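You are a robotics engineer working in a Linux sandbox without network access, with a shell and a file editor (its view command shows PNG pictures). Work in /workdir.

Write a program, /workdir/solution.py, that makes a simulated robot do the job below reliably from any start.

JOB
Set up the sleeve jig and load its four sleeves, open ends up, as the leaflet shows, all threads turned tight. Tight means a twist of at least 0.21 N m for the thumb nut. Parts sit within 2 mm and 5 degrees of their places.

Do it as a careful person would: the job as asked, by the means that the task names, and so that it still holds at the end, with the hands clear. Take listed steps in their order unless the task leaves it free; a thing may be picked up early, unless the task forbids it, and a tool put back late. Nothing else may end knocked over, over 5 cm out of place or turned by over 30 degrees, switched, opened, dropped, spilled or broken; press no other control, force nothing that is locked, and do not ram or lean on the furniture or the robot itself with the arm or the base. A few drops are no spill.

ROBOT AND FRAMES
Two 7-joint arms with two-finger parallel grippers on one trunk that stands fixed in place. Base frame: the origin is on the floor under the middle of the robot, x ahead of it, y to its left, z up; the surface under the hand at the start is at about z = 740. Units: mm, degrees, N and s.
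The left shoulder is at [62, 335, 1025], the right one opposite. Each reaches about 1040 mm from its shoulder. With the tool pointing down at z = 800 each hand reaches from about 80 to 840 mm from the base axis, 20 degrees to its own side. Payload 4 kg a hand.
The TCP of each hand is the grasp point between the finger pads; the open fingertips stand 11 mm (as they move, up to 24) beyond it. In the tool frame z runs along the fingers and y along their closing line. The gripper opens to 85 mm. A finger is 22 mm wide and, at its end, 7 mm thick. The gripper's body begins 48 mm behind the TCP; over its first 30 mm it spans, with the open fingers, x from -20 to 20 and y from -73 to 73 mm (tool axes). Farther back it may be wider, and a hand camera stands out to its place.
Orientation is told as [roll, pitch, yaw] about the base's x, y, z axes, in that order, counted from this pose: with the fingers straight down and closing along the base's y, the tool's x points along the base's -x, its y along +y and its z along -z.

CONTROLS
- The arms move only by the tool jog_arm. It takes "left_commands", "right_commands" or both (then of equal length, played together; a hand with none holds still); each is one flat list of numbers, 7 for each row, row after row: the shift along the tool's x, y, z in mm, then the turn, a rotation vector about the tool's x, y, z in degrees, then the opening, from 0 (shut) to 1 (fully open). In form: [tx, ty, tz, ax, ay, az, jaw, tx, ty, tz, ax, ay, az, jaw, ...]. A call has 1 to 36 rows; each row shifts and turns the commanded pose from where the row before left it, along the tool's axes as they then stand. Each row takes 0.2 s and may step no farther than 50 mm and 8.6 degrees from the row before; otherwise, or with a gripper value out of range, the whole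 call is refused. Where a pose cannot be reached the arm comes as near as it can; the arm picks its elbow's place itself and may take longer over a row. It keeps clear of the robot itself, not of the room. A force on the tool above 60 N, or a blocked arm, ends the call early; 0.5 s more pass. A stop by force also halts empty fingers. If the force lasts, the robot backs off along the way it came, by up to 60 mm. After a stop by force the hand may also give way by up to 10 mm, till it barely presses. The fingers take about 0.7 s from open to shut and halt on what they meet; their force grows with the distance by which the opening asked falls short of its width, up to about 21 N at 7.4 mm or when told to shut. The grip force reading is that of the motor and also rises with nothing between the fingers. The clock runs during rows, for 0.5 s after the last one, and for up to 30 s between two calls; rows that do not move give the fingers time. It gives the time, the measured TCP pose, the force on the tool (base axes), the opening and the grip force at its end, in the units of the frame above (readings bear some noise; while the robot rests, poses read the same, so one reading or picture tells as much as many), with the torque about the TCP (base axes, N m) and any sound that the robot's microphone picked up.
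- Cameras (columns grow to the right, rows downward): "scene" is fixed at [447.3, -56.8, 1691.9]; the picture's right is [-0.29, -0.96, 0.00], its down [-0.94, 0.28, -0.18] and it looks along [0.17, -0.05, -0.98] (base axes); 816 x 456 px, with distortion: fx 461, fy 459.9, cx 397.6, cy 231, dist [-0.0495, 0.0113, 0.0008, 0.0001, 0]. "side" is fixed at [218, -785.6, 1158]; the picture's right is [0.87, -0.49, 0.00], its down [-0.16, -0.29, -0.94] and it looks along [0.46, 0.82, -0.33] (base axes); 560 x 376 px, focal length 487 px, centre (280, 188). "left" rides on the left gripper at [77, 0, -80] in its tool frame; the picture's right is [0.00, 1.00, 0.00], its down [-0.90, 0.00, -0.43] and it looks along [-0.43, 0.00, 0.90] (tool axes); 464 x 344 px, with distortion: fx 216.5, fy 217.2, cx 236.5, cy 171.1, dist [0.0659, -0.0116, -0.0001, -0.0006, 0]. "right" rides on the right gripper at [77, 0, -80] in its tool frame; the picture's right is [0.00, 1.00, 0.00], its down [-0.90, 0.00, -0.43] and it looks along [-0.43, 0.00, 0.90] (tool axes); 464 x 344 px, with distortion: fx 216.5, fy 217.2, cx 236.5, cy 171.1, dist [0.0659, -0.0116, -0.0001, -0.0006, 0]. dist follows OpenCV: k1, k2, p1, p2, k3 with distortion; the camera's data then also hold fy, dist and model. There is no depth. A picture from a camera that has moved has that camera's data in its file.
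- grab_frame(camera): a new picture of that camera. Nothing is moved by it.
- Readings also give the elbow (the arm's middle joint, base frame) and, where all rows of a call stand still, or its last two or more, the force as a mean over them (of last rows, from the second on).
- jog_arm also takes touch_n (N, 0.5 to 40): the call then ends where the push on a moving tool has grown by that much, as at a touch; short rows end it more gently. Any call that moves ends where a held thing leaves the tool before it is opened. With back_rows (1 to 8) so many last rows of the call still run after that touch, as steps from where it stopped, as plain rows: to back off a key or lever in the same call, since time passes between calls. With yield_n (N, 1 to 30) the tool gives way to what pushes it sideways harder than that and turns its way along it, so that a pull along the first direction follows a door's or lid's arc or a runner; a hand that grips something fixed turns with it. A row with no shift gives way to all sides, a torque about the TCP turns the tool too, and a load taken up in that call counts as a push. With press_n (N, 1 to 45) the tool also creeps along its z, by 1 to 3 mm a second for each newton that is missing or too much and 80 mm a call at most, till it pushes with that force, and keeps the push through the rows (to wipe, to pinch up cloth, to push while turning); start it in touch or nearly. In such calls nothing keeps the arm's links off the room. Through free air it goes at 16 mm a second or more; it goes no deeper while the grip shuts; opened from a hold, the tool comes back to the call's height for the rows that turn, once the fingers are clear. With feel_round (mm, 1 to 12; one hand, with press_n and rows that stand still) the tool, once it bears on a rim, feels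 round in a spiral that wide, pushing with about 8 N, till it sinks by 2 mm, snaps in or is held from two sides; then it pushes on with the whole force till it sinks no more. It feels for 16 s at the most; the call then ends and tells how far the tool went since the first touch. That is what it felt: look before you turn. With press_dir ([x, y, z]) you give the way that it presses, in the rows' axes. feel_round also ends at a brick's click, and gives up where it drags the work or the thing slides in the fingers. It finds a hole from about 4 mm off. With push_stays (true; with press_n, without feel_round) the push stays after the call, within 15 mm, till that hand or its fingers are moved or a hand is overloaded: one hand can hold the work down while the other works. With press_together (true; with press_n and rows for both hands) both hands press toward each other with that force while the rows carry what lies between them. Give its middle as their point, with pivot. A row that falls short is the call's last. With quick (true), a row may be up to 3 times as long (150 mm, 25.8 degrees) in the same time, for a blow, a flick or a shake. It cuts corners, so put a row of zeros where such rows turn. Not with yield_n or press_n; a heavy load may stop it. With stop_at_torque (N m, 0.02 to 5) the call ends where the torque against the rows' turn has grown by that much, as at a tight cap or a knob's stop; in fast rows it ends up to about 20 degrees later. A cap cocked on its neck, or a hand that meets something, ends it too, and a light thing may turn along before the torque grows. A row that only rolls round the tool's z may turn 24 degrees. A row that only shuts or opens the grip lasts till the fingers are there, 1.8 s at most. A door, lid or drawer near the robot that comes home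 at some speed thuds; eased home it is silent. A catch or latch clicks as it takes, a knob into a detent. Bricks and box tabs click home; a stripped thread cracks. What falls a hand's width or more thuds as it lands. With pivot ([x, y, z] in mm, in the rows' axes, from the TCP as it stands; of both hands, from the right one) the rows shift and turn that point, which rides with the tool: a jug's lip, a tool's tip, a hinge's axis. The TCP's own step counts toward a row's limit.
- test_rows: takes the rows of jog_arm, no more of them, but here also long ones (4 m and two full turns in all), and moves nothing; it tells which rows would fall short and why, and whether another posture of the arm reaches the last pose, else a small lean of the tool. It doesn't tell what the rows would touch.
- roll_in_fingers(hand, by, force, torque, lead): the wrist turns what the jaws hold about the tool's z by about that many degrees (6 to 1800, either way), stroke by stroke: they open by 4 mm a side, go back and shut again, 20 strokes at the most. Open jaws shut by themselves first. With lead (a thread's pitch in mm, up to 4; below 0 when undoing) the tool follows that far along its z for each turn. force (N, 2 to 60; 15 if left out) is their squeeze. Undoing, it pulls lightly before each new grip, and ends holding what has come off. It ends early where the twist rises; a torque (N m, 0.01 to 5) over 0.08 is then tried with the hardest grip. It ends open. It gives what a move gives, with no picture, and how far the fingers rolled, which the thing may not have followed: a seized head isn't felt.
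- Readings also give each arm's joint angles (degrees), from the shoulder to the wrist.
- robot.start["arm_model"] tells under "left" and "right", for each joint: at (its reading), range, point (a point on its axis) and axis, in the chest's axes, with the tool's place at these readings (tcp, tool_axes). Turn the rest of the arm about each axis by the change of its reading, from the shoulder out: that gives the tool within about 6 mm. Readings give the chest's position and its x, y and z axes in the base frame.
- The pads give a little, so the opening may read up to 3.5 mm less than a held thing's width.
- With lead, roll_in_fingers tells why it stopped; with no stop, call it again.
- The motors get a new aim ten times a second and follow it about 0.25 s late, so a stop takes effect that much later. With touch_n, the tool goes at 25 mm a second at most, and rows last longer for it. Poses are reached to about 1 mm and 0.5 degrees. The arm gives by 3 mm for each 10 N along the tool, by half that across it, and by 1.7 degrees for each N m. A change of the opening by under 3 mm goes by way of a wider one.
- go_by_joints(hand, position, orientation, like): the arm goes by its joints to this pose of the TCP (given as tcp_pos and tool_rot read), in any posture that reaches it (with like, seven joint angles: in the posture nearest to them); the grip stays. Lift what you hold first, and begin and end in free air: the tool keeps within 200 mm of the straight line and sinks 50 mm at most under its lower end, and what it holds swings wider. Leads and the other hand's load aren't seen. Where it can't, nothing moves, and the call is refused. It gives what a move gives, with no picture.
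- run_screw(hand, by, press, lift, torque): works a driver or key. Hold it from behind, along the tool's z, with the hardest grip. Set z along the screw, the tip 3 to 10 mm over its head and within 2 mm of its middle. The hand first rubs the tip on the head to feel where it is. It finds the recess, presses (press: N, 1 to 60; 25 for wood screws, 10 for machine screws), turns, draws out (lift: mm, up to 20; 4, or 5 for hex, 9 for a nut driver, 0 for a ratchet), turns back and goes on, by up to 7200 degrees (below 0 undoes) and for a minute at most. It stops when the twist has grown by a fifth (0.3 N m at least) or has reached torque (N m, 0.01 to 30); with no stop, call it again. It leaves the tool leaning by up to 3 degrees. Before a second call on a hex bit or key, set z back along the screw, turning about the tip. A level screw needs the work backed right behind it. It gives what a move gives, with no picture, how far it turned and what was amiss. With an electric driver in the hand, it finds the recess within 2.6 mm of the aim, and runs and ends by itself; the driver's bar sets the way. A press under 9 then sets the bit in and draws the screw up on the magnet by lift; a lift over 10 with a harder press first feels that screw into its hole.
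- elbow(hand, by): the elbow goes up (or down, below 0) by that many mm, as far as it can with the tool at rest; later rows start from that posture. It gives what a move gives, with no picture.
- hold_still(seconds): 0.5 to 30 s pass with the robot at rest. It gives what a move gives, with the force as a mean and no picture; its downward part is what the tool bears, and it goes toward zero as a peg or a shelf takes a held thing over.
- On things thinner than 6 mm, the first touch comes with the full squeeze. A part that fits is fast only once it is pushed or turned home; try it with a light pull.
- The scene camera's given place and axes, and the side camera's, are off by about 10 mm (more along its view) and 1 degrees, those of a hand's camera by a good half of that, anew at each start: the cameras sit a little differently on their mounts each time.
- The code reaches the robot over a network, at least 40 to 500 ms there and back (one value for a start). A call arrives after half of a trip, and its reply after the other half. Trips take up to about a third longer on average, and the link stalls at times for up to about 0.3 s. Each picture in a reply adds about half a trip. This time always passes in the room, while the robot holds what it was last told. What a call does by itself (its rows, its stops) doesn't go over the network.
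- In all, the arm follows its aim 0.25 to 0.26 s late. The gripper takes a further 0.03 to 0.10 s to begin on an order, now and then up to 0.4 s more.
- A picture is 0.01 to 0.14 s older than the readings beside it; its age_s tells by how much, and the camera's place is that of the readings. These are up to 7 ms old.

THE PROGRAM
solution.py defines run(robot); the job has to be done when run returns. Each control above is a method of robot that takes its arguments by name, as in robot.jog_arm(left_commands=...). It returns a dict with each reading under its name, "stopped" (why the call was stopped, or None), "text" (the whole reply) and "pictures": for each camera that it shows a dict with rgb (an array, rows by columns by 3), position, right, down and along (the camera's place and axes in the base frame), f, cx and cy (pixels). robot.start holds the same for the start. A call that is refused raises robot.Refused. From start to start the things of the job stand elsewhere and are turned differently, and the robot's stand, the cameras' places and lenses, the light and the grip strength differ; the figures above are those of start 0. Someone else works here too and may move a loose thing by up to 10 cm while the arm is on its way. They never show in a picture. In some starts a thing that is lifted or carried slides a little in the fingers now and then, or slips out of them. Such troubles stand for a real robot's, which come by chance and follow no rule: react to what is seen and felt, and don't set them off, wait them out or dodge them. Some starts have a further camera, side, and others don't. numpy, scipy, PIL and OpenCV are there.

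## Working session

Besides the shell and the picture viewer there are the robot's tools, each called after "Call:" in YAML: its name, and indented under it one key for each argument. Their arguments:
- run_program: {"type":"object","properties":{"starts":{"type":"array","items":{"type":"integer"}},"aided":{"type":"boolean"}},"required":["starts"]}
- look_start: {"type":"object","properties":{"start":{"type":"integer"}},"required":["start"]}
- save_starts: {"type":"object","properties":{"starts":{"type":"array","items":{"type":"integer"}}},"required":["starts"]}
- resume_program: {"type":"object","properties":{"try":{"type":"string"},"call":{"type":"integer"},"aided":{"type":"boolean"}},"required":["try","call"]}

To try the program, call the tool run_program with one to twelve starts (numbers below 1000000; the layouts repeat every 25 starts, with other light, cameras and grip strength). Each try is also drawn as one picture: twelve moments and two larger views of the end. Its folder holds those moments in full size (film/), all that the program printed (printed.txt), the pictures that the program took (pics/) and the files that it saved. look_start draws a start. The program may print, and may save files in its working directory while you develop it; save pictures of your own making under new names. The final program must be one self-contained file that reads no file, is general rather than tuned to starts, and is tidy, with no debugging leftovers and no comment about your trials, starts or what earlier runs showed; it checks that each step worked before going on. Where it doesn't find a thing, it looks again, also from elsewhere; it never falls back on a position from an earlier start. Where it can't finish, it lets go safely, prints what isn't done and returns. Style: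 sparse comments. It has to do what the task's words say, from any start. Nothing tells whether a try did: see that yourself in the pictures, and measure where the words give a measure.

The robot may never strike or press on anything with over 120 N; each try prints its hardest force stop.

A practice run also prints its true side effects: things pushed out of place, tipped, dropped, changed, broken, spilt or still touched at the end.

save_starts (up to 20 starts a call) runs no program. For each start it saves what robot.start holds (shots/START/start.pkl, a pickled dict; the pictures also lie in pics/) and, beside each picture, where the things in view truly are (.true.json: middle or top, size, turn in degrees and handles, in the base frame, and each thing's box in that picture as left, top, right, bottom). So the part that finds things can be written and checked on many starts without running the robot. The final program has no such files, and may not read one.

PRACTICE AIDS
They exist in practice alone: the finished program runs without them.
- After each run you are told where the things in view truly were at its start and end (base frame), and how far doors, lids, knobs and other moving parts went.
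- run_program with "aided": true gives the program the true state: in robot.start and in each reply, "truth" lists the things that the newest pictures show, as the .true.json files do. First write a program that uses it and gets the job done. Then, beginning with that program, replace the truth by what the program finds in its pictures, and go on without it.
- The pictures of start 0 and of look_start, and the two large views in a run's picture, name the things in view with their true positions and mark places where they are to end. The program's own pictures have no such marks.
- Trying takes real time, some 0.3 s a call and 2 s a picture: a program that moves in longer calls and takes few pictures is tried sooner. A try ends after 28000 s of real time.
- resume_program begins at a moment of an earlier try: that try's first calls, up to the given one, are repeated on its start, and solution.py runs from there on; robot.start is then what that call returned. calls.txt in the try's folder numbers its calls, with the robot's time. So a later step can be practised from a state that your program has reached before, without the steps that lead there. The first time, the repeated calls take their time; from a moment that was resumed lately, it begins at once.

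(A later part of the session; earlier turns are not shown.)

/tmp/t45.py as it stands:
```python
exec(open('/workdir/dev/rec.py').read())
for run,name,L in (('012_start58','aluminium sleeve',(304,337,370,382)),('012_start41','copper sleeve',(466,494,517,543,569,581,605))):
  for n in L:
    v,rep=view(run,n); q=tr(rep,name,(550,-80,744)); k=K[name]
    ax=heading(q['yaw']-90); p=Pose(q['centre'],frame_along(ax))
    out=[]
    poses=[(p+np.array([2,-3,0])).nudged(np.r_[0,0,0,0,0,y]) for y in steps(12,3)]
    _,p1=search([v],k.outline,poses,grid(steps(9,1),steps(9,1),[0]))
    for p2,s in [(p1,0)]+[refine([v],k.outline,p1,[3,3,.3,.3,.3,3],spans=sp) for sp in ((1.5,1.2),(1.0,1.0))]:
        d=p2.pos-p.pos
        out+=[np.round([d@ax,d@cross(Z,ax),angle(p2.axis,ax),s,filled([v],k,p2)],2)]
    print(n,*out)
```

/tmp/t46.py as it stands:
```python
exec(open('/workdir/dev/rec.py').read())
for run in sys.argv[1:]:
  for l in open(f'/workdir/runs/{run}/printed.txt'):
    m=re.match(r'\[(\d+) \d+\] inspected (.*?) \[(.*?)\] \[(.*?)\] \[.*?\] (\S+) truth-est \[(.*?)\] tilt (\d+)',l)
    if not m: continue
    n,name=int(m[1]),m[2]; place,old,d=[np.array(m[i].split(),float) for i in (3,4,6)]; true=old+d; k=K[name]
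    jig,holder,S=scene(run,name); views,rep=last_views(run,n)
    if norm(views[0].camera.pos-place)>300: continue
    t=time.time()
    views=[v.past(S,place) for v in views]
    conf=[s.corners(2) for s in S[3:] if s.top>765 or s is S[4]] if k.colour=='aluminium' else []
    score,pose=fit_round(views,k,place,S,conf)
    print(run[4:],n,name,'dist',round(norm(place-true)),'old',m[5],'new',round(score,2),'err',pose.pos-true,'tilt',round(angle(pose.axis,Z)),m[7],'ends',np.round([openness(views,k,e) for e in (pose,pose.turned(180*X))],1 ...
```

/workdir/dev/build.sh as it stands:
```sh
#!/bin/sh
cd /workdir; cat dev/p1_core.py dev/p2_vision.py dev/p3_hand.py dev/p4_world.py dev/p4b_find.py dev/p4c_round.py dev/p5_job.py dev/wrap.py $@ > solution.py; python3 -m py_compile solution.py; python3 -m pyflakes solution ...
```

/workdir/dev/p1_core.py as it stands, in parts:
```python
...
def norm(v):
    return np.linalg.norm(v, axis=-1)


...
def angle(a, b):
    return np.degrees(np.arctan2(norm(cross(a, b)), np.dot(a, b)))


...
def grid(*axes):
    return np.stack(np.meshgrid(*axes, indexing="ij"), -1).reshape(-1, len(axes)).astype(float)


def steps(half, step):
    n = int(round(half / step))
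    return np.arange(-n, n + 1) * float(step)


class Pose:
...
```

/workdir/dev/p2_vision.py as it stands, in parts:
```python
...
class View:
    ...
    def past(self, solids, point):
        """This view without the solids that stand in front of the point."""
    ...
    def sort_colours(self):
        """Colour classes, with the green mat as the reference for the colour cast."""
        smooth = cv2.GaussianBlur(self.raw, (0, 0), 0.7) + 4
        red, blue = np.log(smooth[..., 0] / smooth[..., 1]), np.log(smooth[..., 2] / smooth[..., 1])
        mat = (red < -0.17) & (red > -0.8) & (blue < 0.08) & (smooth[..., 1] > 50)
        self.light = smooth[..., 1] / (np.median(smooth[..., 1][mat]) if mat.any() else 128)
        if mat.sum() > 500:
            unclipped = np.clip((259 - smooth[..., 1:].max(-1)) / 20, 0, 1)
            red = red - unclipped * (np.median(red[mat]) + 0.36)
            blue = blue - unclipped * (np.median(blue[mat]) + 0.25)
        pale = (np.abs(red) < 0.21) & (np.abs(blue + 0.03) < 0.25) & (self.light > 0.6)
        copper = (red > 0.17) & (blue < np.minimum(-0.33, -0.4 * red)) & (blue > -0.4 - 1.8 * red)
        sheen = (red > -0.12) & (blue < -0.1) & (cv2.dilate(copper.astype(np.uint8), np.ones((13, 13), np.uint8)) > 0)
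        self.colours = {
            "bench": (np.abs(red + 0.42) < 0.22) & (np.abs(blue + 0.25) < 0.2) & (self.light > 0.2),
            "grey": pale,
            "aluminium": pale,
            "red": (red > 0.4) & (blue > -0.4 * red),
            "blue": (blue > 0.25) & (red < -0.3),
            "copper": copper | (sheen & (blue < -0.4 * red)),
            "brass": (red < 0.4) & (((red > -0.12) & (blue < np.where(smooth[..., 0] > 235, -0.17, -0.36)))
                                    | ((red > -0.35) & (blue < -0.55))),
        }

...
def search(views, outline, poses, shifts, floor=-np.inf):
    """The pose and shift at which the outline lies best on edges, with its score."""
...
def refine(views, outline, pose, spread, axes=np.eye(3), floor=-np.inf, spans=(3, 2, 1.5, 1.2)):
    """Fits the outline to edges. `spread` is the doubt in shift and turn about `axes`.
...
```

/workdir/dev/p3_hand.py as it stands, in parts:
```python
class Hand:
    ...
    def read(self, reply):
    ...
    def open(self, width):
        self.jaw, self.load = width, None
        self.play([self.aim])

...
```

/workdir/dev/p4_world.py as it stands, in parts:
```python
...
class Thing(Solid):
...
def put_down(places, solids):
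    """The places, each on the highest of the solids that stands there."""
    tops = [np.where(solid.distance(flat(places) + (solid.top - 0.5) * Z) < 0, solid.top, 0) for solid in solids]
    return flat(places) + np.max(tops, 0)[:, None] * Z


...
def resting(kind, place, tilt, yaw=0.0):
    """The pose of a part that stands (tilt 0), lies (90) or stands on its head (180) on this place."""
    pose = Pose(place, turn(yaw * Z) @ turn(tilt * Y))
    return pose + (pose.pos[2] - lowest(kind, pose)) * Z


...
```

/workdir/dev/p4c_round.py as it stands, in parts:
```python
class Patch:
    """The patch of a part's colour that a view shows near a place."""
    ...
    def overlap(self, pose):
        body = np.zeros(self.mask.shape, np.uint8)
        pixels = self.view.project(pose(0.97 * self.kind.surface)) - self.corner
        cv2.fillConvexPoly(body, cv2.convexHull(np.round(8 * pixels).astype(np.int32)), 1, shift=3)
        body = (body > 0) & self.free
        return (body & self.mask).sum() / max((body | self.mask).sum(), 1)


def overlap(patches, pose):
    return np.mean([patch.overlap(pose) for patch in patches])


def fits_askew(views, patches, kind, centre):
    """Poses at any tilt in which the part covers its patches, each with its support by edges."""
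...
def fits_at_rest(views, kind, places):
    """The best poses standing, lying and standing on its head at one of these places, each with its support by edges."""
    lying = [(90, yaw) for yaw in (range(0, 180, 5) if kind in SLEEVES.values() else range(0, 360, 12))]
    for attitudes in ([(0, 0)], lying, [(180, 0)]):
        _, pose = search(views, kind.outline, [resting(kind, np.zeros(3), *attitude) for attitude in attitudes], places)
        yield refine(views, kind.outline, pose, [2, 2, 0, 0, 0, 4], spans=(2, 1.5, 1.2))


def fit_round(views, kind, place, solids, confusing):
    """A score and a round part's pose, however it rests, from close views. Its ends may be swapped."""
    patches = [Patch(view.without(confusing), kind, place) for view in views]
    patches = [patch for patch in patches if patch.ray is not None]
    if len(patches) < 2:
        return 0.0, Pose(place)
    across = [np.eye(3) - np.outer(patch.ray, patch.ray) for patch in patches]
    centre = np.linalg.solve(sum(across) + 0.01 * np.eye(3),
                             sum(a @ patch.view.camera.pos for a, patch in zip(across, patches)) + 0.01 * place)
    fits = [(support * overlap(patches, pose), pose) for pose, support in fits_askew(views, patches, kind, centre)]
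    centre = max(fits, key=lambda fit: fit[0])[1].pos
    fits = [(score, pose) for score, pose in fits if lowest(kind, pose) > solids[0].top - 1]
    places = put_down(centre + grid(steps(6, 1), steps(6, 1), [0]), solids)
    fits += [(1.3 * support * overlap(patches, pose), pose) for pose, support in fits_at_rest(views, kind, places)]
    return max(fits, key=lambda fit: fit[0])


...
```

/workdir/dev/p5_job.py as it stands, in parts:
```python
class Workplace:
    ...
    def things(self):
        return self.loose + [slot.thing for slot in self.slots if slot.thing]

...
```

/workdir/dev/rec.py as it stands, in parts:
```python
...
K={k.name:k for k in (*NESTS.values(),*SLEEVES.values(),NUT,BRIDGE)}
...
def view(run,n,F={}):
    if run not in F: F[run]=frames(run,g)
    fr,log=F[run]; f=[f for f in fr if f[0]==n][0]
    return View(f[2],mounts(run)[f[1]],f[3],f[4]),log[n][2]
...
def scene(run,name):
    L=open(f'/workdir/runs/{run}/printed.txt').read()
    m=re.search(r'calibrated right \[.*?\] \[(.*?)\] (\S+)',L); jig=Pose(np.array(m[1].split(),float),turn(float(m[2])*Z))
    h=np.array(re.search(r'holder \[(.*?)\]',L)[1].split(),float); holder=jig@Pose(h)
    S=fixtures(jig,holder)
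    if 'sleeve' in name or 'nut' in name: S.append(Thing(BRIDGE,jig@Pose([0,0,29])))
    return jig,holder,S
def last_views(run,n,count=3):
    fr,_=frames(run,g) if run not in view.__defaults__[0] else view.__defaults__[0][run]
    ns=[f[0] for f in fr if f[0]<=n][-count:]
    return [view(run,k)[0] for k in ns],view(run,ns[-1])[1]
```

View /tmp/m.png

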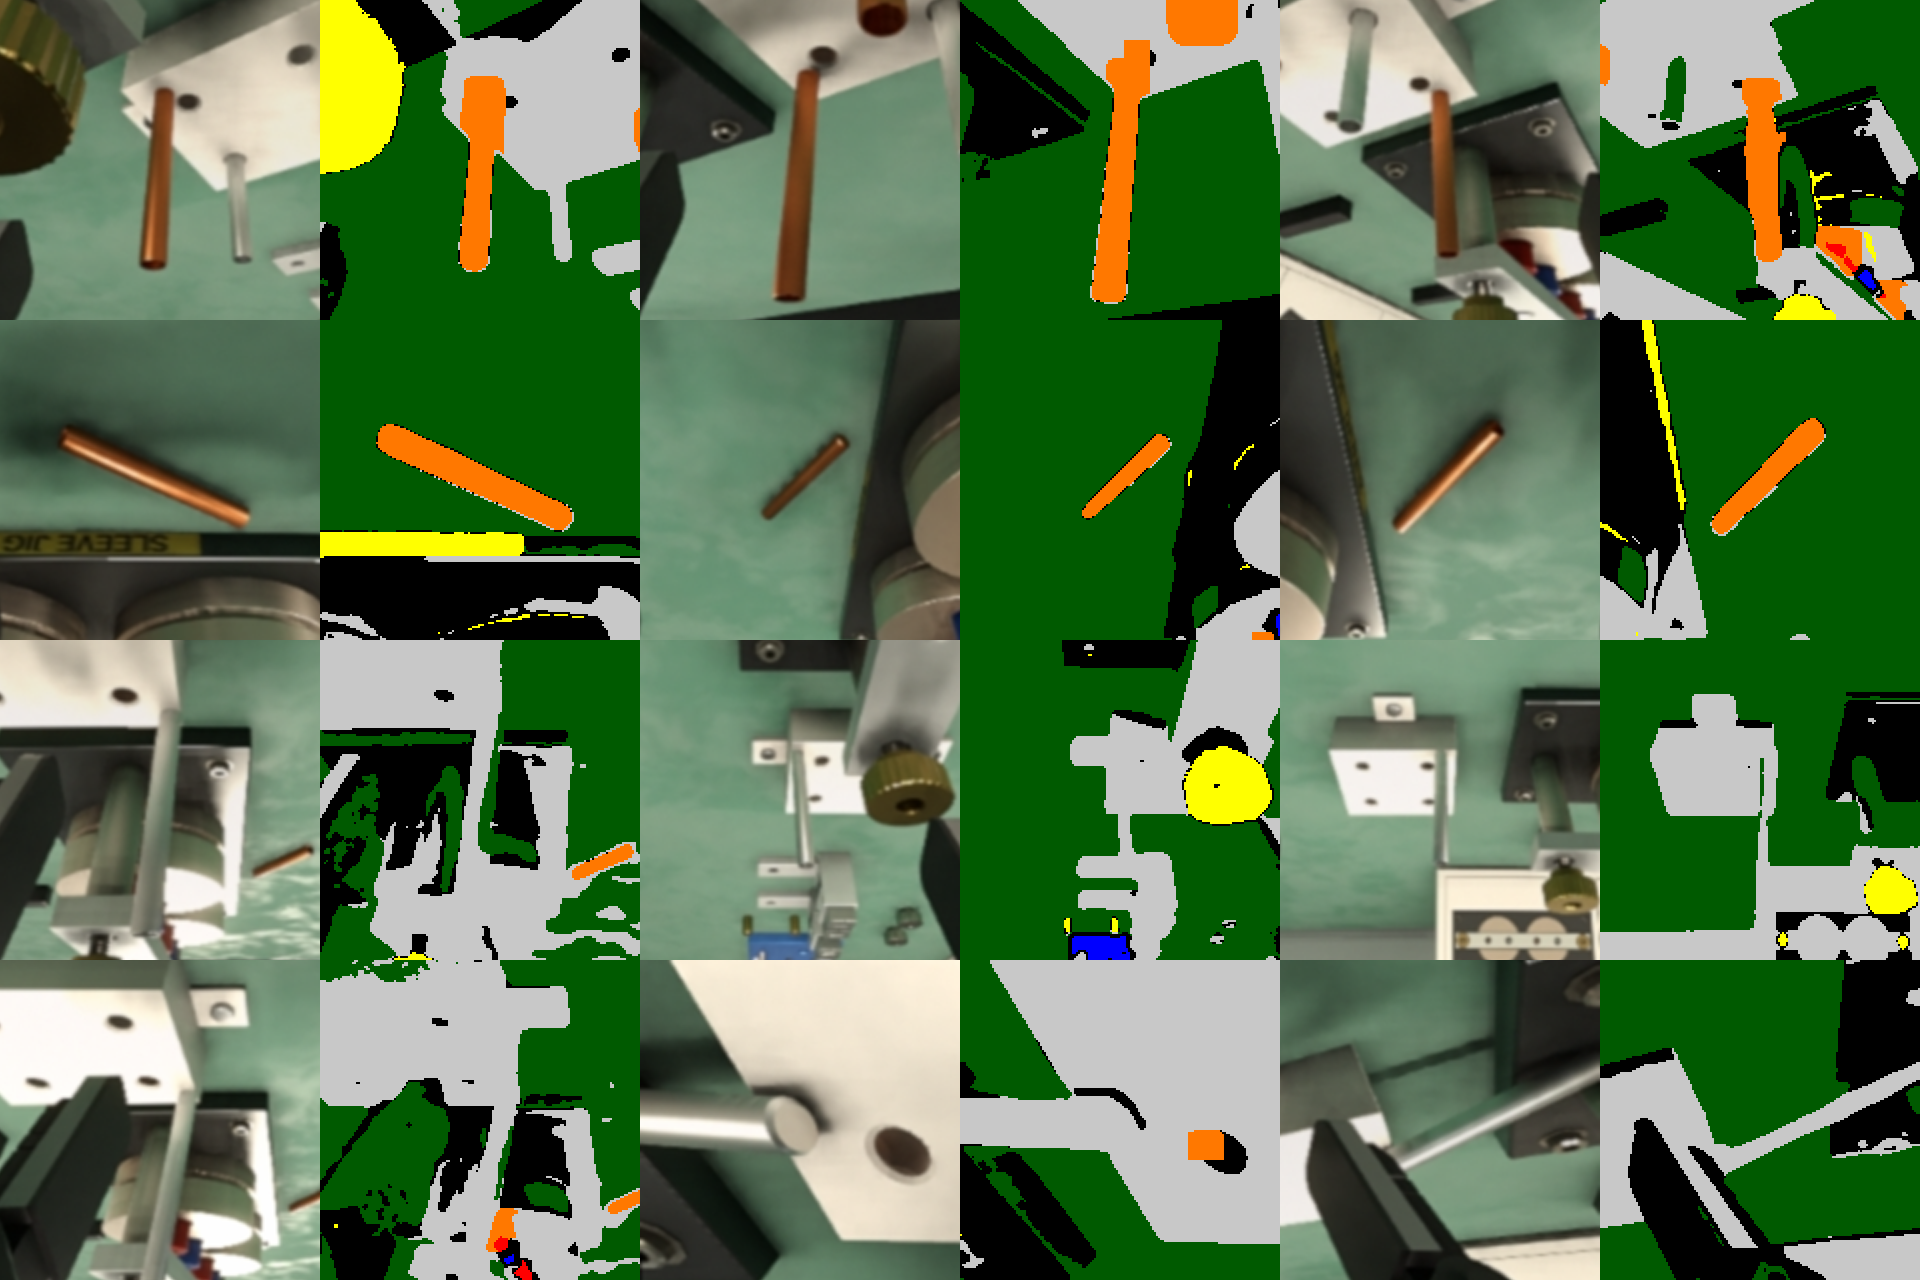

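```bash
cd /workdir; python3 - <<'E'
s=open('dev/p2_vision.py').read()
s=s.replace('''        sheen = (red > -0.12) & (blue < -0.1) & (cv2.dilate(copper.astype(np.uint8), np.ones((13, 13), np.uint8)) > 0)
''','''        sheen = cv2.morphologyEx(copper.astype(np.uint8), cv2.MORPH_CLOSE, np.ones((11, 11), np.uint8)) > 0
''')
s=s.replace('''"copper": copper | (sheen & (blue < -0.4 * red)),''','''"copper": sheen & (red > -0.12) & (blue < -0.4 * red),''')
s=s.replace("copper = (red > 0.17) & (blue < np.minimum(-0.33, -0.4 * red)) & (blue > -0.4 - 1.8 * red)","copper = (red > 0.05) & (blue < np.minimum(-0.33, -0.4 * red)) & (blue > -0.4 - 1.8 * red)")
open('dev/p2_vision.py','w').write(s)
E
python3 /tmp/t45.py | cut -c1-110; cat > /tmp/t48.py <<'E'
exec(open('/workdir/dev/rec.py').read())
run='012_start41'
for n,place,true in ((338,np.array([566.4,-41.4,743.3]),(566,-43,744)),(311,np.array([639.9,-283.8,769.]),(638,-266,798))):
  name='copper sleeve';k=K[name]
  jig,holder,S=scene(run,name); views,rep=last_views(run,n)
  views=[v.past(S,place) for v in views]
  patches=[Patch(v,k,place) for v in views]
  across = [np.eye(3) - np.outer(patch.ray, patch.ray) for patch in patches]
  centre = np.linalg.solve(sum(across) + 0.01 * np.eye(3),sum(a @ patch.view.camera.pos for a, patch in zip(across, patches)) + 0.01 * place)
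  print(centre-true)
  for p,s in fits_askew(views,patches,k,centre): print(p.pos-true,p.axis,round(s,2),round(overlap(patches,p),2))
  for p,s in fits_at_rest(views,k,put_down(true+grid(steps(6,1),steps(6,1),[0]),S)): print('rest',p.pos-true,p.axis,round(s,2),round(overlap(patches,p),2))
E
python3 /tmp/t48.py
```

```text
304 [-0.73  1.21  0.    0.    0.9 ] [-0.32  0.9   0.05  0.81  0.97] [-0.08  0.91  0.03  0.78  0.97]
337 [0.   2.   0.   0.   0.58] [-0.18  2.03  0.6   0.91  0.56] [-0.18  2.03  0.56  0.9   0.56]
370 [ 0.48 -1.94  0.    0.    0.65] [ 0.41 -2.48  0.47  0.76  0.57] [ 0.44 -2.44  0.39  0.7   0.58]
382 [0.77 0.64 0.   0.   0.76] [0.57 0.81 0.71 0.46 0.74] [0.49 0.62 0.88 0.49 0.76]
466 [ 1.09 -1.68  0.    0.    0.99] [ 0.98 -1.87  0.58  0.64  0.98] [ 1.14 -1.86  0.4   0.7   0.97]
494 [ 1.06 -1.7   0.    0.    1.  ] [ 1.41 -1.47  0.44  0.6   1.  ] [ 1.37 -1.47  0.3   0.61  1.  ]
517 [-0.32 -1.38  0.    0.    0.97] [-0.28 -1.22  0.49  0.51  0.86] [-0.34 -1.23  0.48  0.48  0.86]
543 [ 2.4  -2.06  0.    0.    1.  ] [ 1.86 -2.06  0.57  0.6   0.99] [ 1.92 -2.06  0.48  0.58  0.99]
569 [ 0.91 -1.78  0.    0.    0.97] [ 0.78 -1.66  0.02  0.84  0.96] [ 0.72 -1.71  0.06  0.82  0.97]
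581 [ 2.84 -0.98  0.    0.    0.61] [ 2.78 -1.31  0.06  0.48  0.62] [ 2.91 -1.35  0.15  0.46  0.61]
605 [ 1.57 -1.6   0.    0.    0.72] [ 0.94 -1.44  0.17  0.45  0.72] [ 1.16 -1.43  0.2   0.4   0.72]
[-0.11 -2.22 -4.01]
[ 0.19  0.21 -0.46] [ 0.56  0.83 -0.  ] 0.45 0.83
[ 0.19  0.21 -0.46] [-0.56 -0.83  0.  ] 0.45 0.83
[ 0.    0.35 -0.63] [-0.56 -0.83  0.01] 0.45 0.8
[-0.    0.35 -0.61] [ 0.56  0.83 -0.01] 0.45 0.8
[-0.04  0.36 -0.68] [ 0.56  0.83 -0.01] 0.47 0.8
[-0.04  0.36 -0.68] [-0.56 -0.83  0.01] 0.47 0.8
[-1.88 -3.2  -1.72] [-0.4   0.4   0.83] 0.25 0.32
[-1.88 -3.2  -1.72] [ 0.4  -0.4  -0.83] 0.25 0.32
[ 0.43  0.09 -2.07] [ 0.56  0.83 -0.04] 0.41 0.72
[ 0.43  0.09 -2.07] [-0.56 -0.83  0.04] 0.41 0.72
[-2.72  3.25 -8.68] [0.62 0.08 0.78] 0.2 0.29
[-2.72  3.25 -8.68] [-0.62 -0.08 -0.78] 0.2 0.29
rest [-3.8  -2.98 28.7 ] [-0. -0.  1.] 0.08 0.07
rest [ 5.92 -0.68  0.2 ] [ 0.36  0.93 -0.  ] 0.18 0.23
rest [-3.8  -2.98 28.7 ] [ 0.  0. -1.] 0.08 0.07
[  6.92 -19.67  -7.92]
[  5.05 -23.18 -27.87] [-0.36  0.45  0.82] 0.11 0.13
[  5.05 -23.18 -27.87] [ 0.36 -0.45 -0.82] 0.11 0.13
[ 12.87 -27.97 -23.27] [-0.62  0.5   0.61] 0.09 0.14
[ 12.87 -27.97 -23.27] [ 0.62 -0.5  -0.61] 0.09 0.14
[-1.03 -0.99 -6.83] [0.18 0.24 0.95] 0.27 0.41
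[-1.03 -0.99 -6.83] [-0.18 -0.24 -0.95] 0.27 0.41
[-3.81 -6.82  5.29] [0.46 0.89 0.03] 0.22 0.34
[-3.81 -6.82  5.29] [-0.46 -0.89 -0.03] 0.22 0.34
[-2.47 -4.09  3.69] [-0.46 -0.88 -0.09] 0.21 0.34
[-2.47 -4.09  3.69] [0.46 0.88 0.09] 0.21 0.34
[ 22.43 -36.94 -38.92] [-0.89  0.39 -0.25] 0.16 0.26
[ 22.43 -36.94 -38.92] [ 0.89 -0.39  0.25] 0.16 0.26
rest [-0.64  0.57  0.6 ] [-0. -0.  1.] 0.39 0.53
rest [ -6.1   5.1 -27.9] [-0.82  0.58 -0.  ] 0.18 0.03
rest [-0.64  0.57  0.6 ] [ 0.  0. -1.] 0.39 0.53
```

```bash
cd /workdir; python3 - <<'E'
s=open('dev/p4c_round.py').read()
s=s.replace('''    for attitudes in ([(0, 0)], lying, [(180, 0)]):
        _, pose = search(views, kind.outline, [resting(kind, np.zeros(3), *attitude) for attitude in attitudes], places)
        yield refine(views, kind.outline, pose, [2, 2, 0, 0, 0, 4], spans=(2, 1.5, 1.2))
''','''    middle = np.median(places, 0)
    for attitudes in ([(0, 0)], lying, [(180, 0)]):
        _, pose = search(views, kind.outline, [resting(kind, middle, *attitude) for attitude in attitudes], places - middle)
        yield refine(views, kind.outline, pose, [2, 2, 0.05, 0, 0, 4], spans=(2, 1.5, 1.2))
''')
s=s.replace("places = put_down(centre + grid(steps(6, 1), steps(6, 1), [0]), solids)","places = put_down(centre + grid(steps(8, 1), steps(8, 1), [0]), solids)")
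open('dev/p4c_round.py','w').write(s)
E
sed -i 's/if norm(views\[0\].camera.pos-place)>300: continue/if norm(views[0].camera.pos-place)>300 or norm(place-true)>120: continue/' /tmp/t46.py
(python3 /tmp/t46.py 012_start41 > /tmp/a.txt &  python3 /tmp/t46.py 012_start58 011_start16 011_start33 010_start5 010_start8 > /tmp/b.txt; wait); cat /tmp/a.txt /tmp/b.txt | cut -c1-130
cat > /tmp/t49.py <<'E'
exec(open('/workdir/dev/rec.py').read())
run='012_start41';name='aluminium sleeve';k=K[name]
jig,holder,S=scene(run,name)
for n in (311,377,397,413,421,383):
  views,rep=last_views(run,n); 
  for c in (holder.pos,jig([0,-52,0]),jig([0,52,0])):
    if max(norm(v.camera.pos-c) for v in views)>330: continue
    t=time.time()
    known=[Thing(K[q['name']],Pose(q['centre'])) for q in things(view.__defaults__[0][run][1],n) if 'sleeve' in q['name'] and q['centre'][2] in (778,813,812) and q['tilt']==0] 
    vs=[v.past(S,c+20*Z) for v in views]
    pl=put_down(c+grid(steps(45,1.5),steps(45,1.5),[0]),S)
    print(n,c,[(p.pos.round(),round(angle(p.axis,Z)),round(s,2)) for p,s in fits_at_rest(vs,k,pl)][:2],round(time.time()-t,1))
E
python3 /tmp/t49.py
```

```text
start41 41 blue nest dist 8 old 0.54 new 0.57 err [-0.79  0.12  0.2 ] tilt 180 180 ends [ 0.  -1.2] 1.7
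start41 57 blue nest dist 4 old 0.46 new 0.47 err [-1.05  0.28  0.2 ] tilt 90 90 ends [0. 0.] 1.7
start41 96 blue nest dist 7 old 0.5 new 0.6 err [-0.66  0.69  0.21] tilt 0 0 ends [2.3 0. ] 1.8
start41 222 thumb nut dist 1 old 0.56 new 0.62 err [-0.87  0.6   0.19] tilt 180 180 ends [0. 1.] 1.9
start41 267 thumb nut dist 2 old 0.62 new 0.73 err [-0.61 -0.13  0.19] tilt 0 0 ends [1.4 0. ] 2.0
start41 311 copper sleeve dist 34 old 0.33 new 0.33 err [0.22 0.8  0.61] tilt 0 0 ends [1.1 0. ] 2.2
start41 338 copper sleeve dist 2 old 0.22 new 0.47 err [-0.07  0.25  0.18] tilt 90 90 ends [-0.8  0.7] 2.3
start41 377 aluminium sleeve dist 59 old 0.04 new 0.06 err [ -1.52 -15.56   0.6 ] tilt 0 0 ends [0. 0.] 1.9
start41 383 aluminium sleeve dist 117 old 0.07 new 0.09 err [-59.24 -28.85 -35.25] tilt 26 0 ends [-0.5  0. ] 2.1
start41 413 aluminium sleeve dist 76 old 0.04 new 0.0 err [35.12 83.36 53.7 ] tilt 0 0 ends [-0.1  0. ] 1.9
start41 421 aluminium sleeve dist 102 old 0.05 new 0.09 err [ -63.97 -116.3    54.85] tilt 49 104 ends [8.7 1.5] 1.9
start41 459 copper sleeve dist 5 old 0.26 new 0.45 err [-1.76  0.05  0.2 ] tilt 90 90 ends [0.  1.1] 2.1
start41 486 copper sleeve dist 3 old 0.26 new 0.45 err [-1.11  0.53  0.19] tilt 90 90 ends [0. 1.] 2.1
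start41 510 copper sleeve dist 3 old 0.29 new 0.51 err [-1.33  0.49  0.2 ] tilt 90 90 ends [0.  1.1] 2.1
start41 536 copper sleeve dist 4 old 0.3 new 0.51 err [-1.92  0.75  0.19] tilt 90 90 ends [0.  0.9] 2.1
start41 562 copper sleeve dist 4 old 0.28 new 0.56 err [-1.91  0.63  0.2 ] tilt 90 90 ends [-0.6  1. ] 2.1
start41 597 copper sleeve dist 11 old 0.3 new 0.41 err [-1.1   1.25  0.19] tilt 90 90 ends [-1.1  1.6] 3.3
start58 192 thumb nut dist 87 old 0.05 new 0.05 err [-22.85 -97.95 -52.66] tilt 131 0 ends [0.  2.7] 1.6
start58 296 aluminium sleeve dist 11 old 0.42 new 0.43 err [-2.29 -0.99  0.09] tilt 90 90 ends [ 0. -1.] 1.9
start58 331 aluminium sleeve dist 3 old 0.3 new 0.26 err [0.18 2.02 0.09] tilt 90 90 ends [-1.   0.9] 2.0
start58 364 aluminium sleeve dist 17 old 0.26 new 0.25 err [-0.52  2.55  0.09] tilt 90 90 ends [ 0.3 -0.4] 1.9
start16 50 blue nest dist 4 old 0.62 new 0.79 err [ 1.63 -0.16  0.21] tilt 90 90 ends [-0.4 -0.8] 1.7
start33 65 red nest dist 5 old 0.32 new 0.36 err [0.56 0.98 0.31] tilt 180 180 ends [ 0.  -1.2] 1.7
start33 83 red nest dist 4 old 0.4 new 0.41 err [ 0.75 -0.04  0.3 ] tilt 0 0 ends [1.3 0. ] 1.7
start33 102 red nest dist 6 old 0.39 new 0.29 err [0.92 0.67 0.3 ] tilt 180 180 ends [ 0.  -1.2] 1.7
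start8 78 blue nest dist 4 old 0.53 new 0.7 err [-0.27  0.33 -0.29] tilt 90 90 ends [-0.5 -1.1] 1.7
311 [ 664.19 -294.72  766.1 ] [(array([ 638., -266.,  799.]), 0, np.float64(0.46)), (array([ 625., -284.,  770.]), 90, np.float64(0.28))] 9.8
311 [ 653.88 -121.8   785.2 ] [(array([640., -77., 785.]), 0, np.float64(0.29)), (array([ 690., -153.,  756.]), 90, np.float64(0.17))] 3.3
377 [ 664.19 -294.72  766.1 ] [(array([ 628., -267.,  799.]), 0, np.float64(0.62)), (array([ 627., -300.,  770.]), 90, np.float64(0.23))] 9.5
377 [ 653.88 -121.8   785.2 ] [(array([ 613., -119.,  818.]), 0, np.float64(0.16)), (array([ 614., -147.,  756.]), 90, np.float64(0.18))] 6.5
397 [ 664.19 -294.72  766.1 ] [(array([ 627., -272.,  799.]), 0, np.float64(0.2)), (array([ 626., -300.,  770.]), 90, np.float64(0.18))] 6.9
413 [ 664.19 -294.72  766.1 ] [(array([ 628., -266.,  799.]), 0, np.float64(0.5)), (array([ 672., -257.,  744.]), 90, np.float64(0.24))] 8.1
413 [ 653.88 -121.8   785.2 ] [(array([673., -98., 818.]), 0, np.float64(0.34)), (array([ 673., -124.,  789.]), 90, np.float64(0.43))] 5.0
421 [ 664.19 -294.72  766.1 ] [(array([ 696., -335.,  773.]), 0, np.float64(0.16)), (array([ 625., -291.,  770.]), 90, np.float64(0.11))] 5.6
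421 [ 653.88 -121.8   785.2 ] [(array([ 636., -165.,  818.]), 0, np.float64(0.51)), (array([ 632., -163.,  789.]), 90, np.float64(0.38))] 2.2
383 [ 653.88 -121.8   785.2 ] [(array([ 612., -111.,  818.]), 0, np.float64(0.24)), (array([ 615., -147.,  756.]), 90, np.float64(0.26))] 3.4
383 [654.12 -17.8  785.2 ] [(array([611., -16., 818.]), 0, np.float64(0.17)), (array([612., -25., 789.]), 90, np.float64(0.16))] 4.6
```

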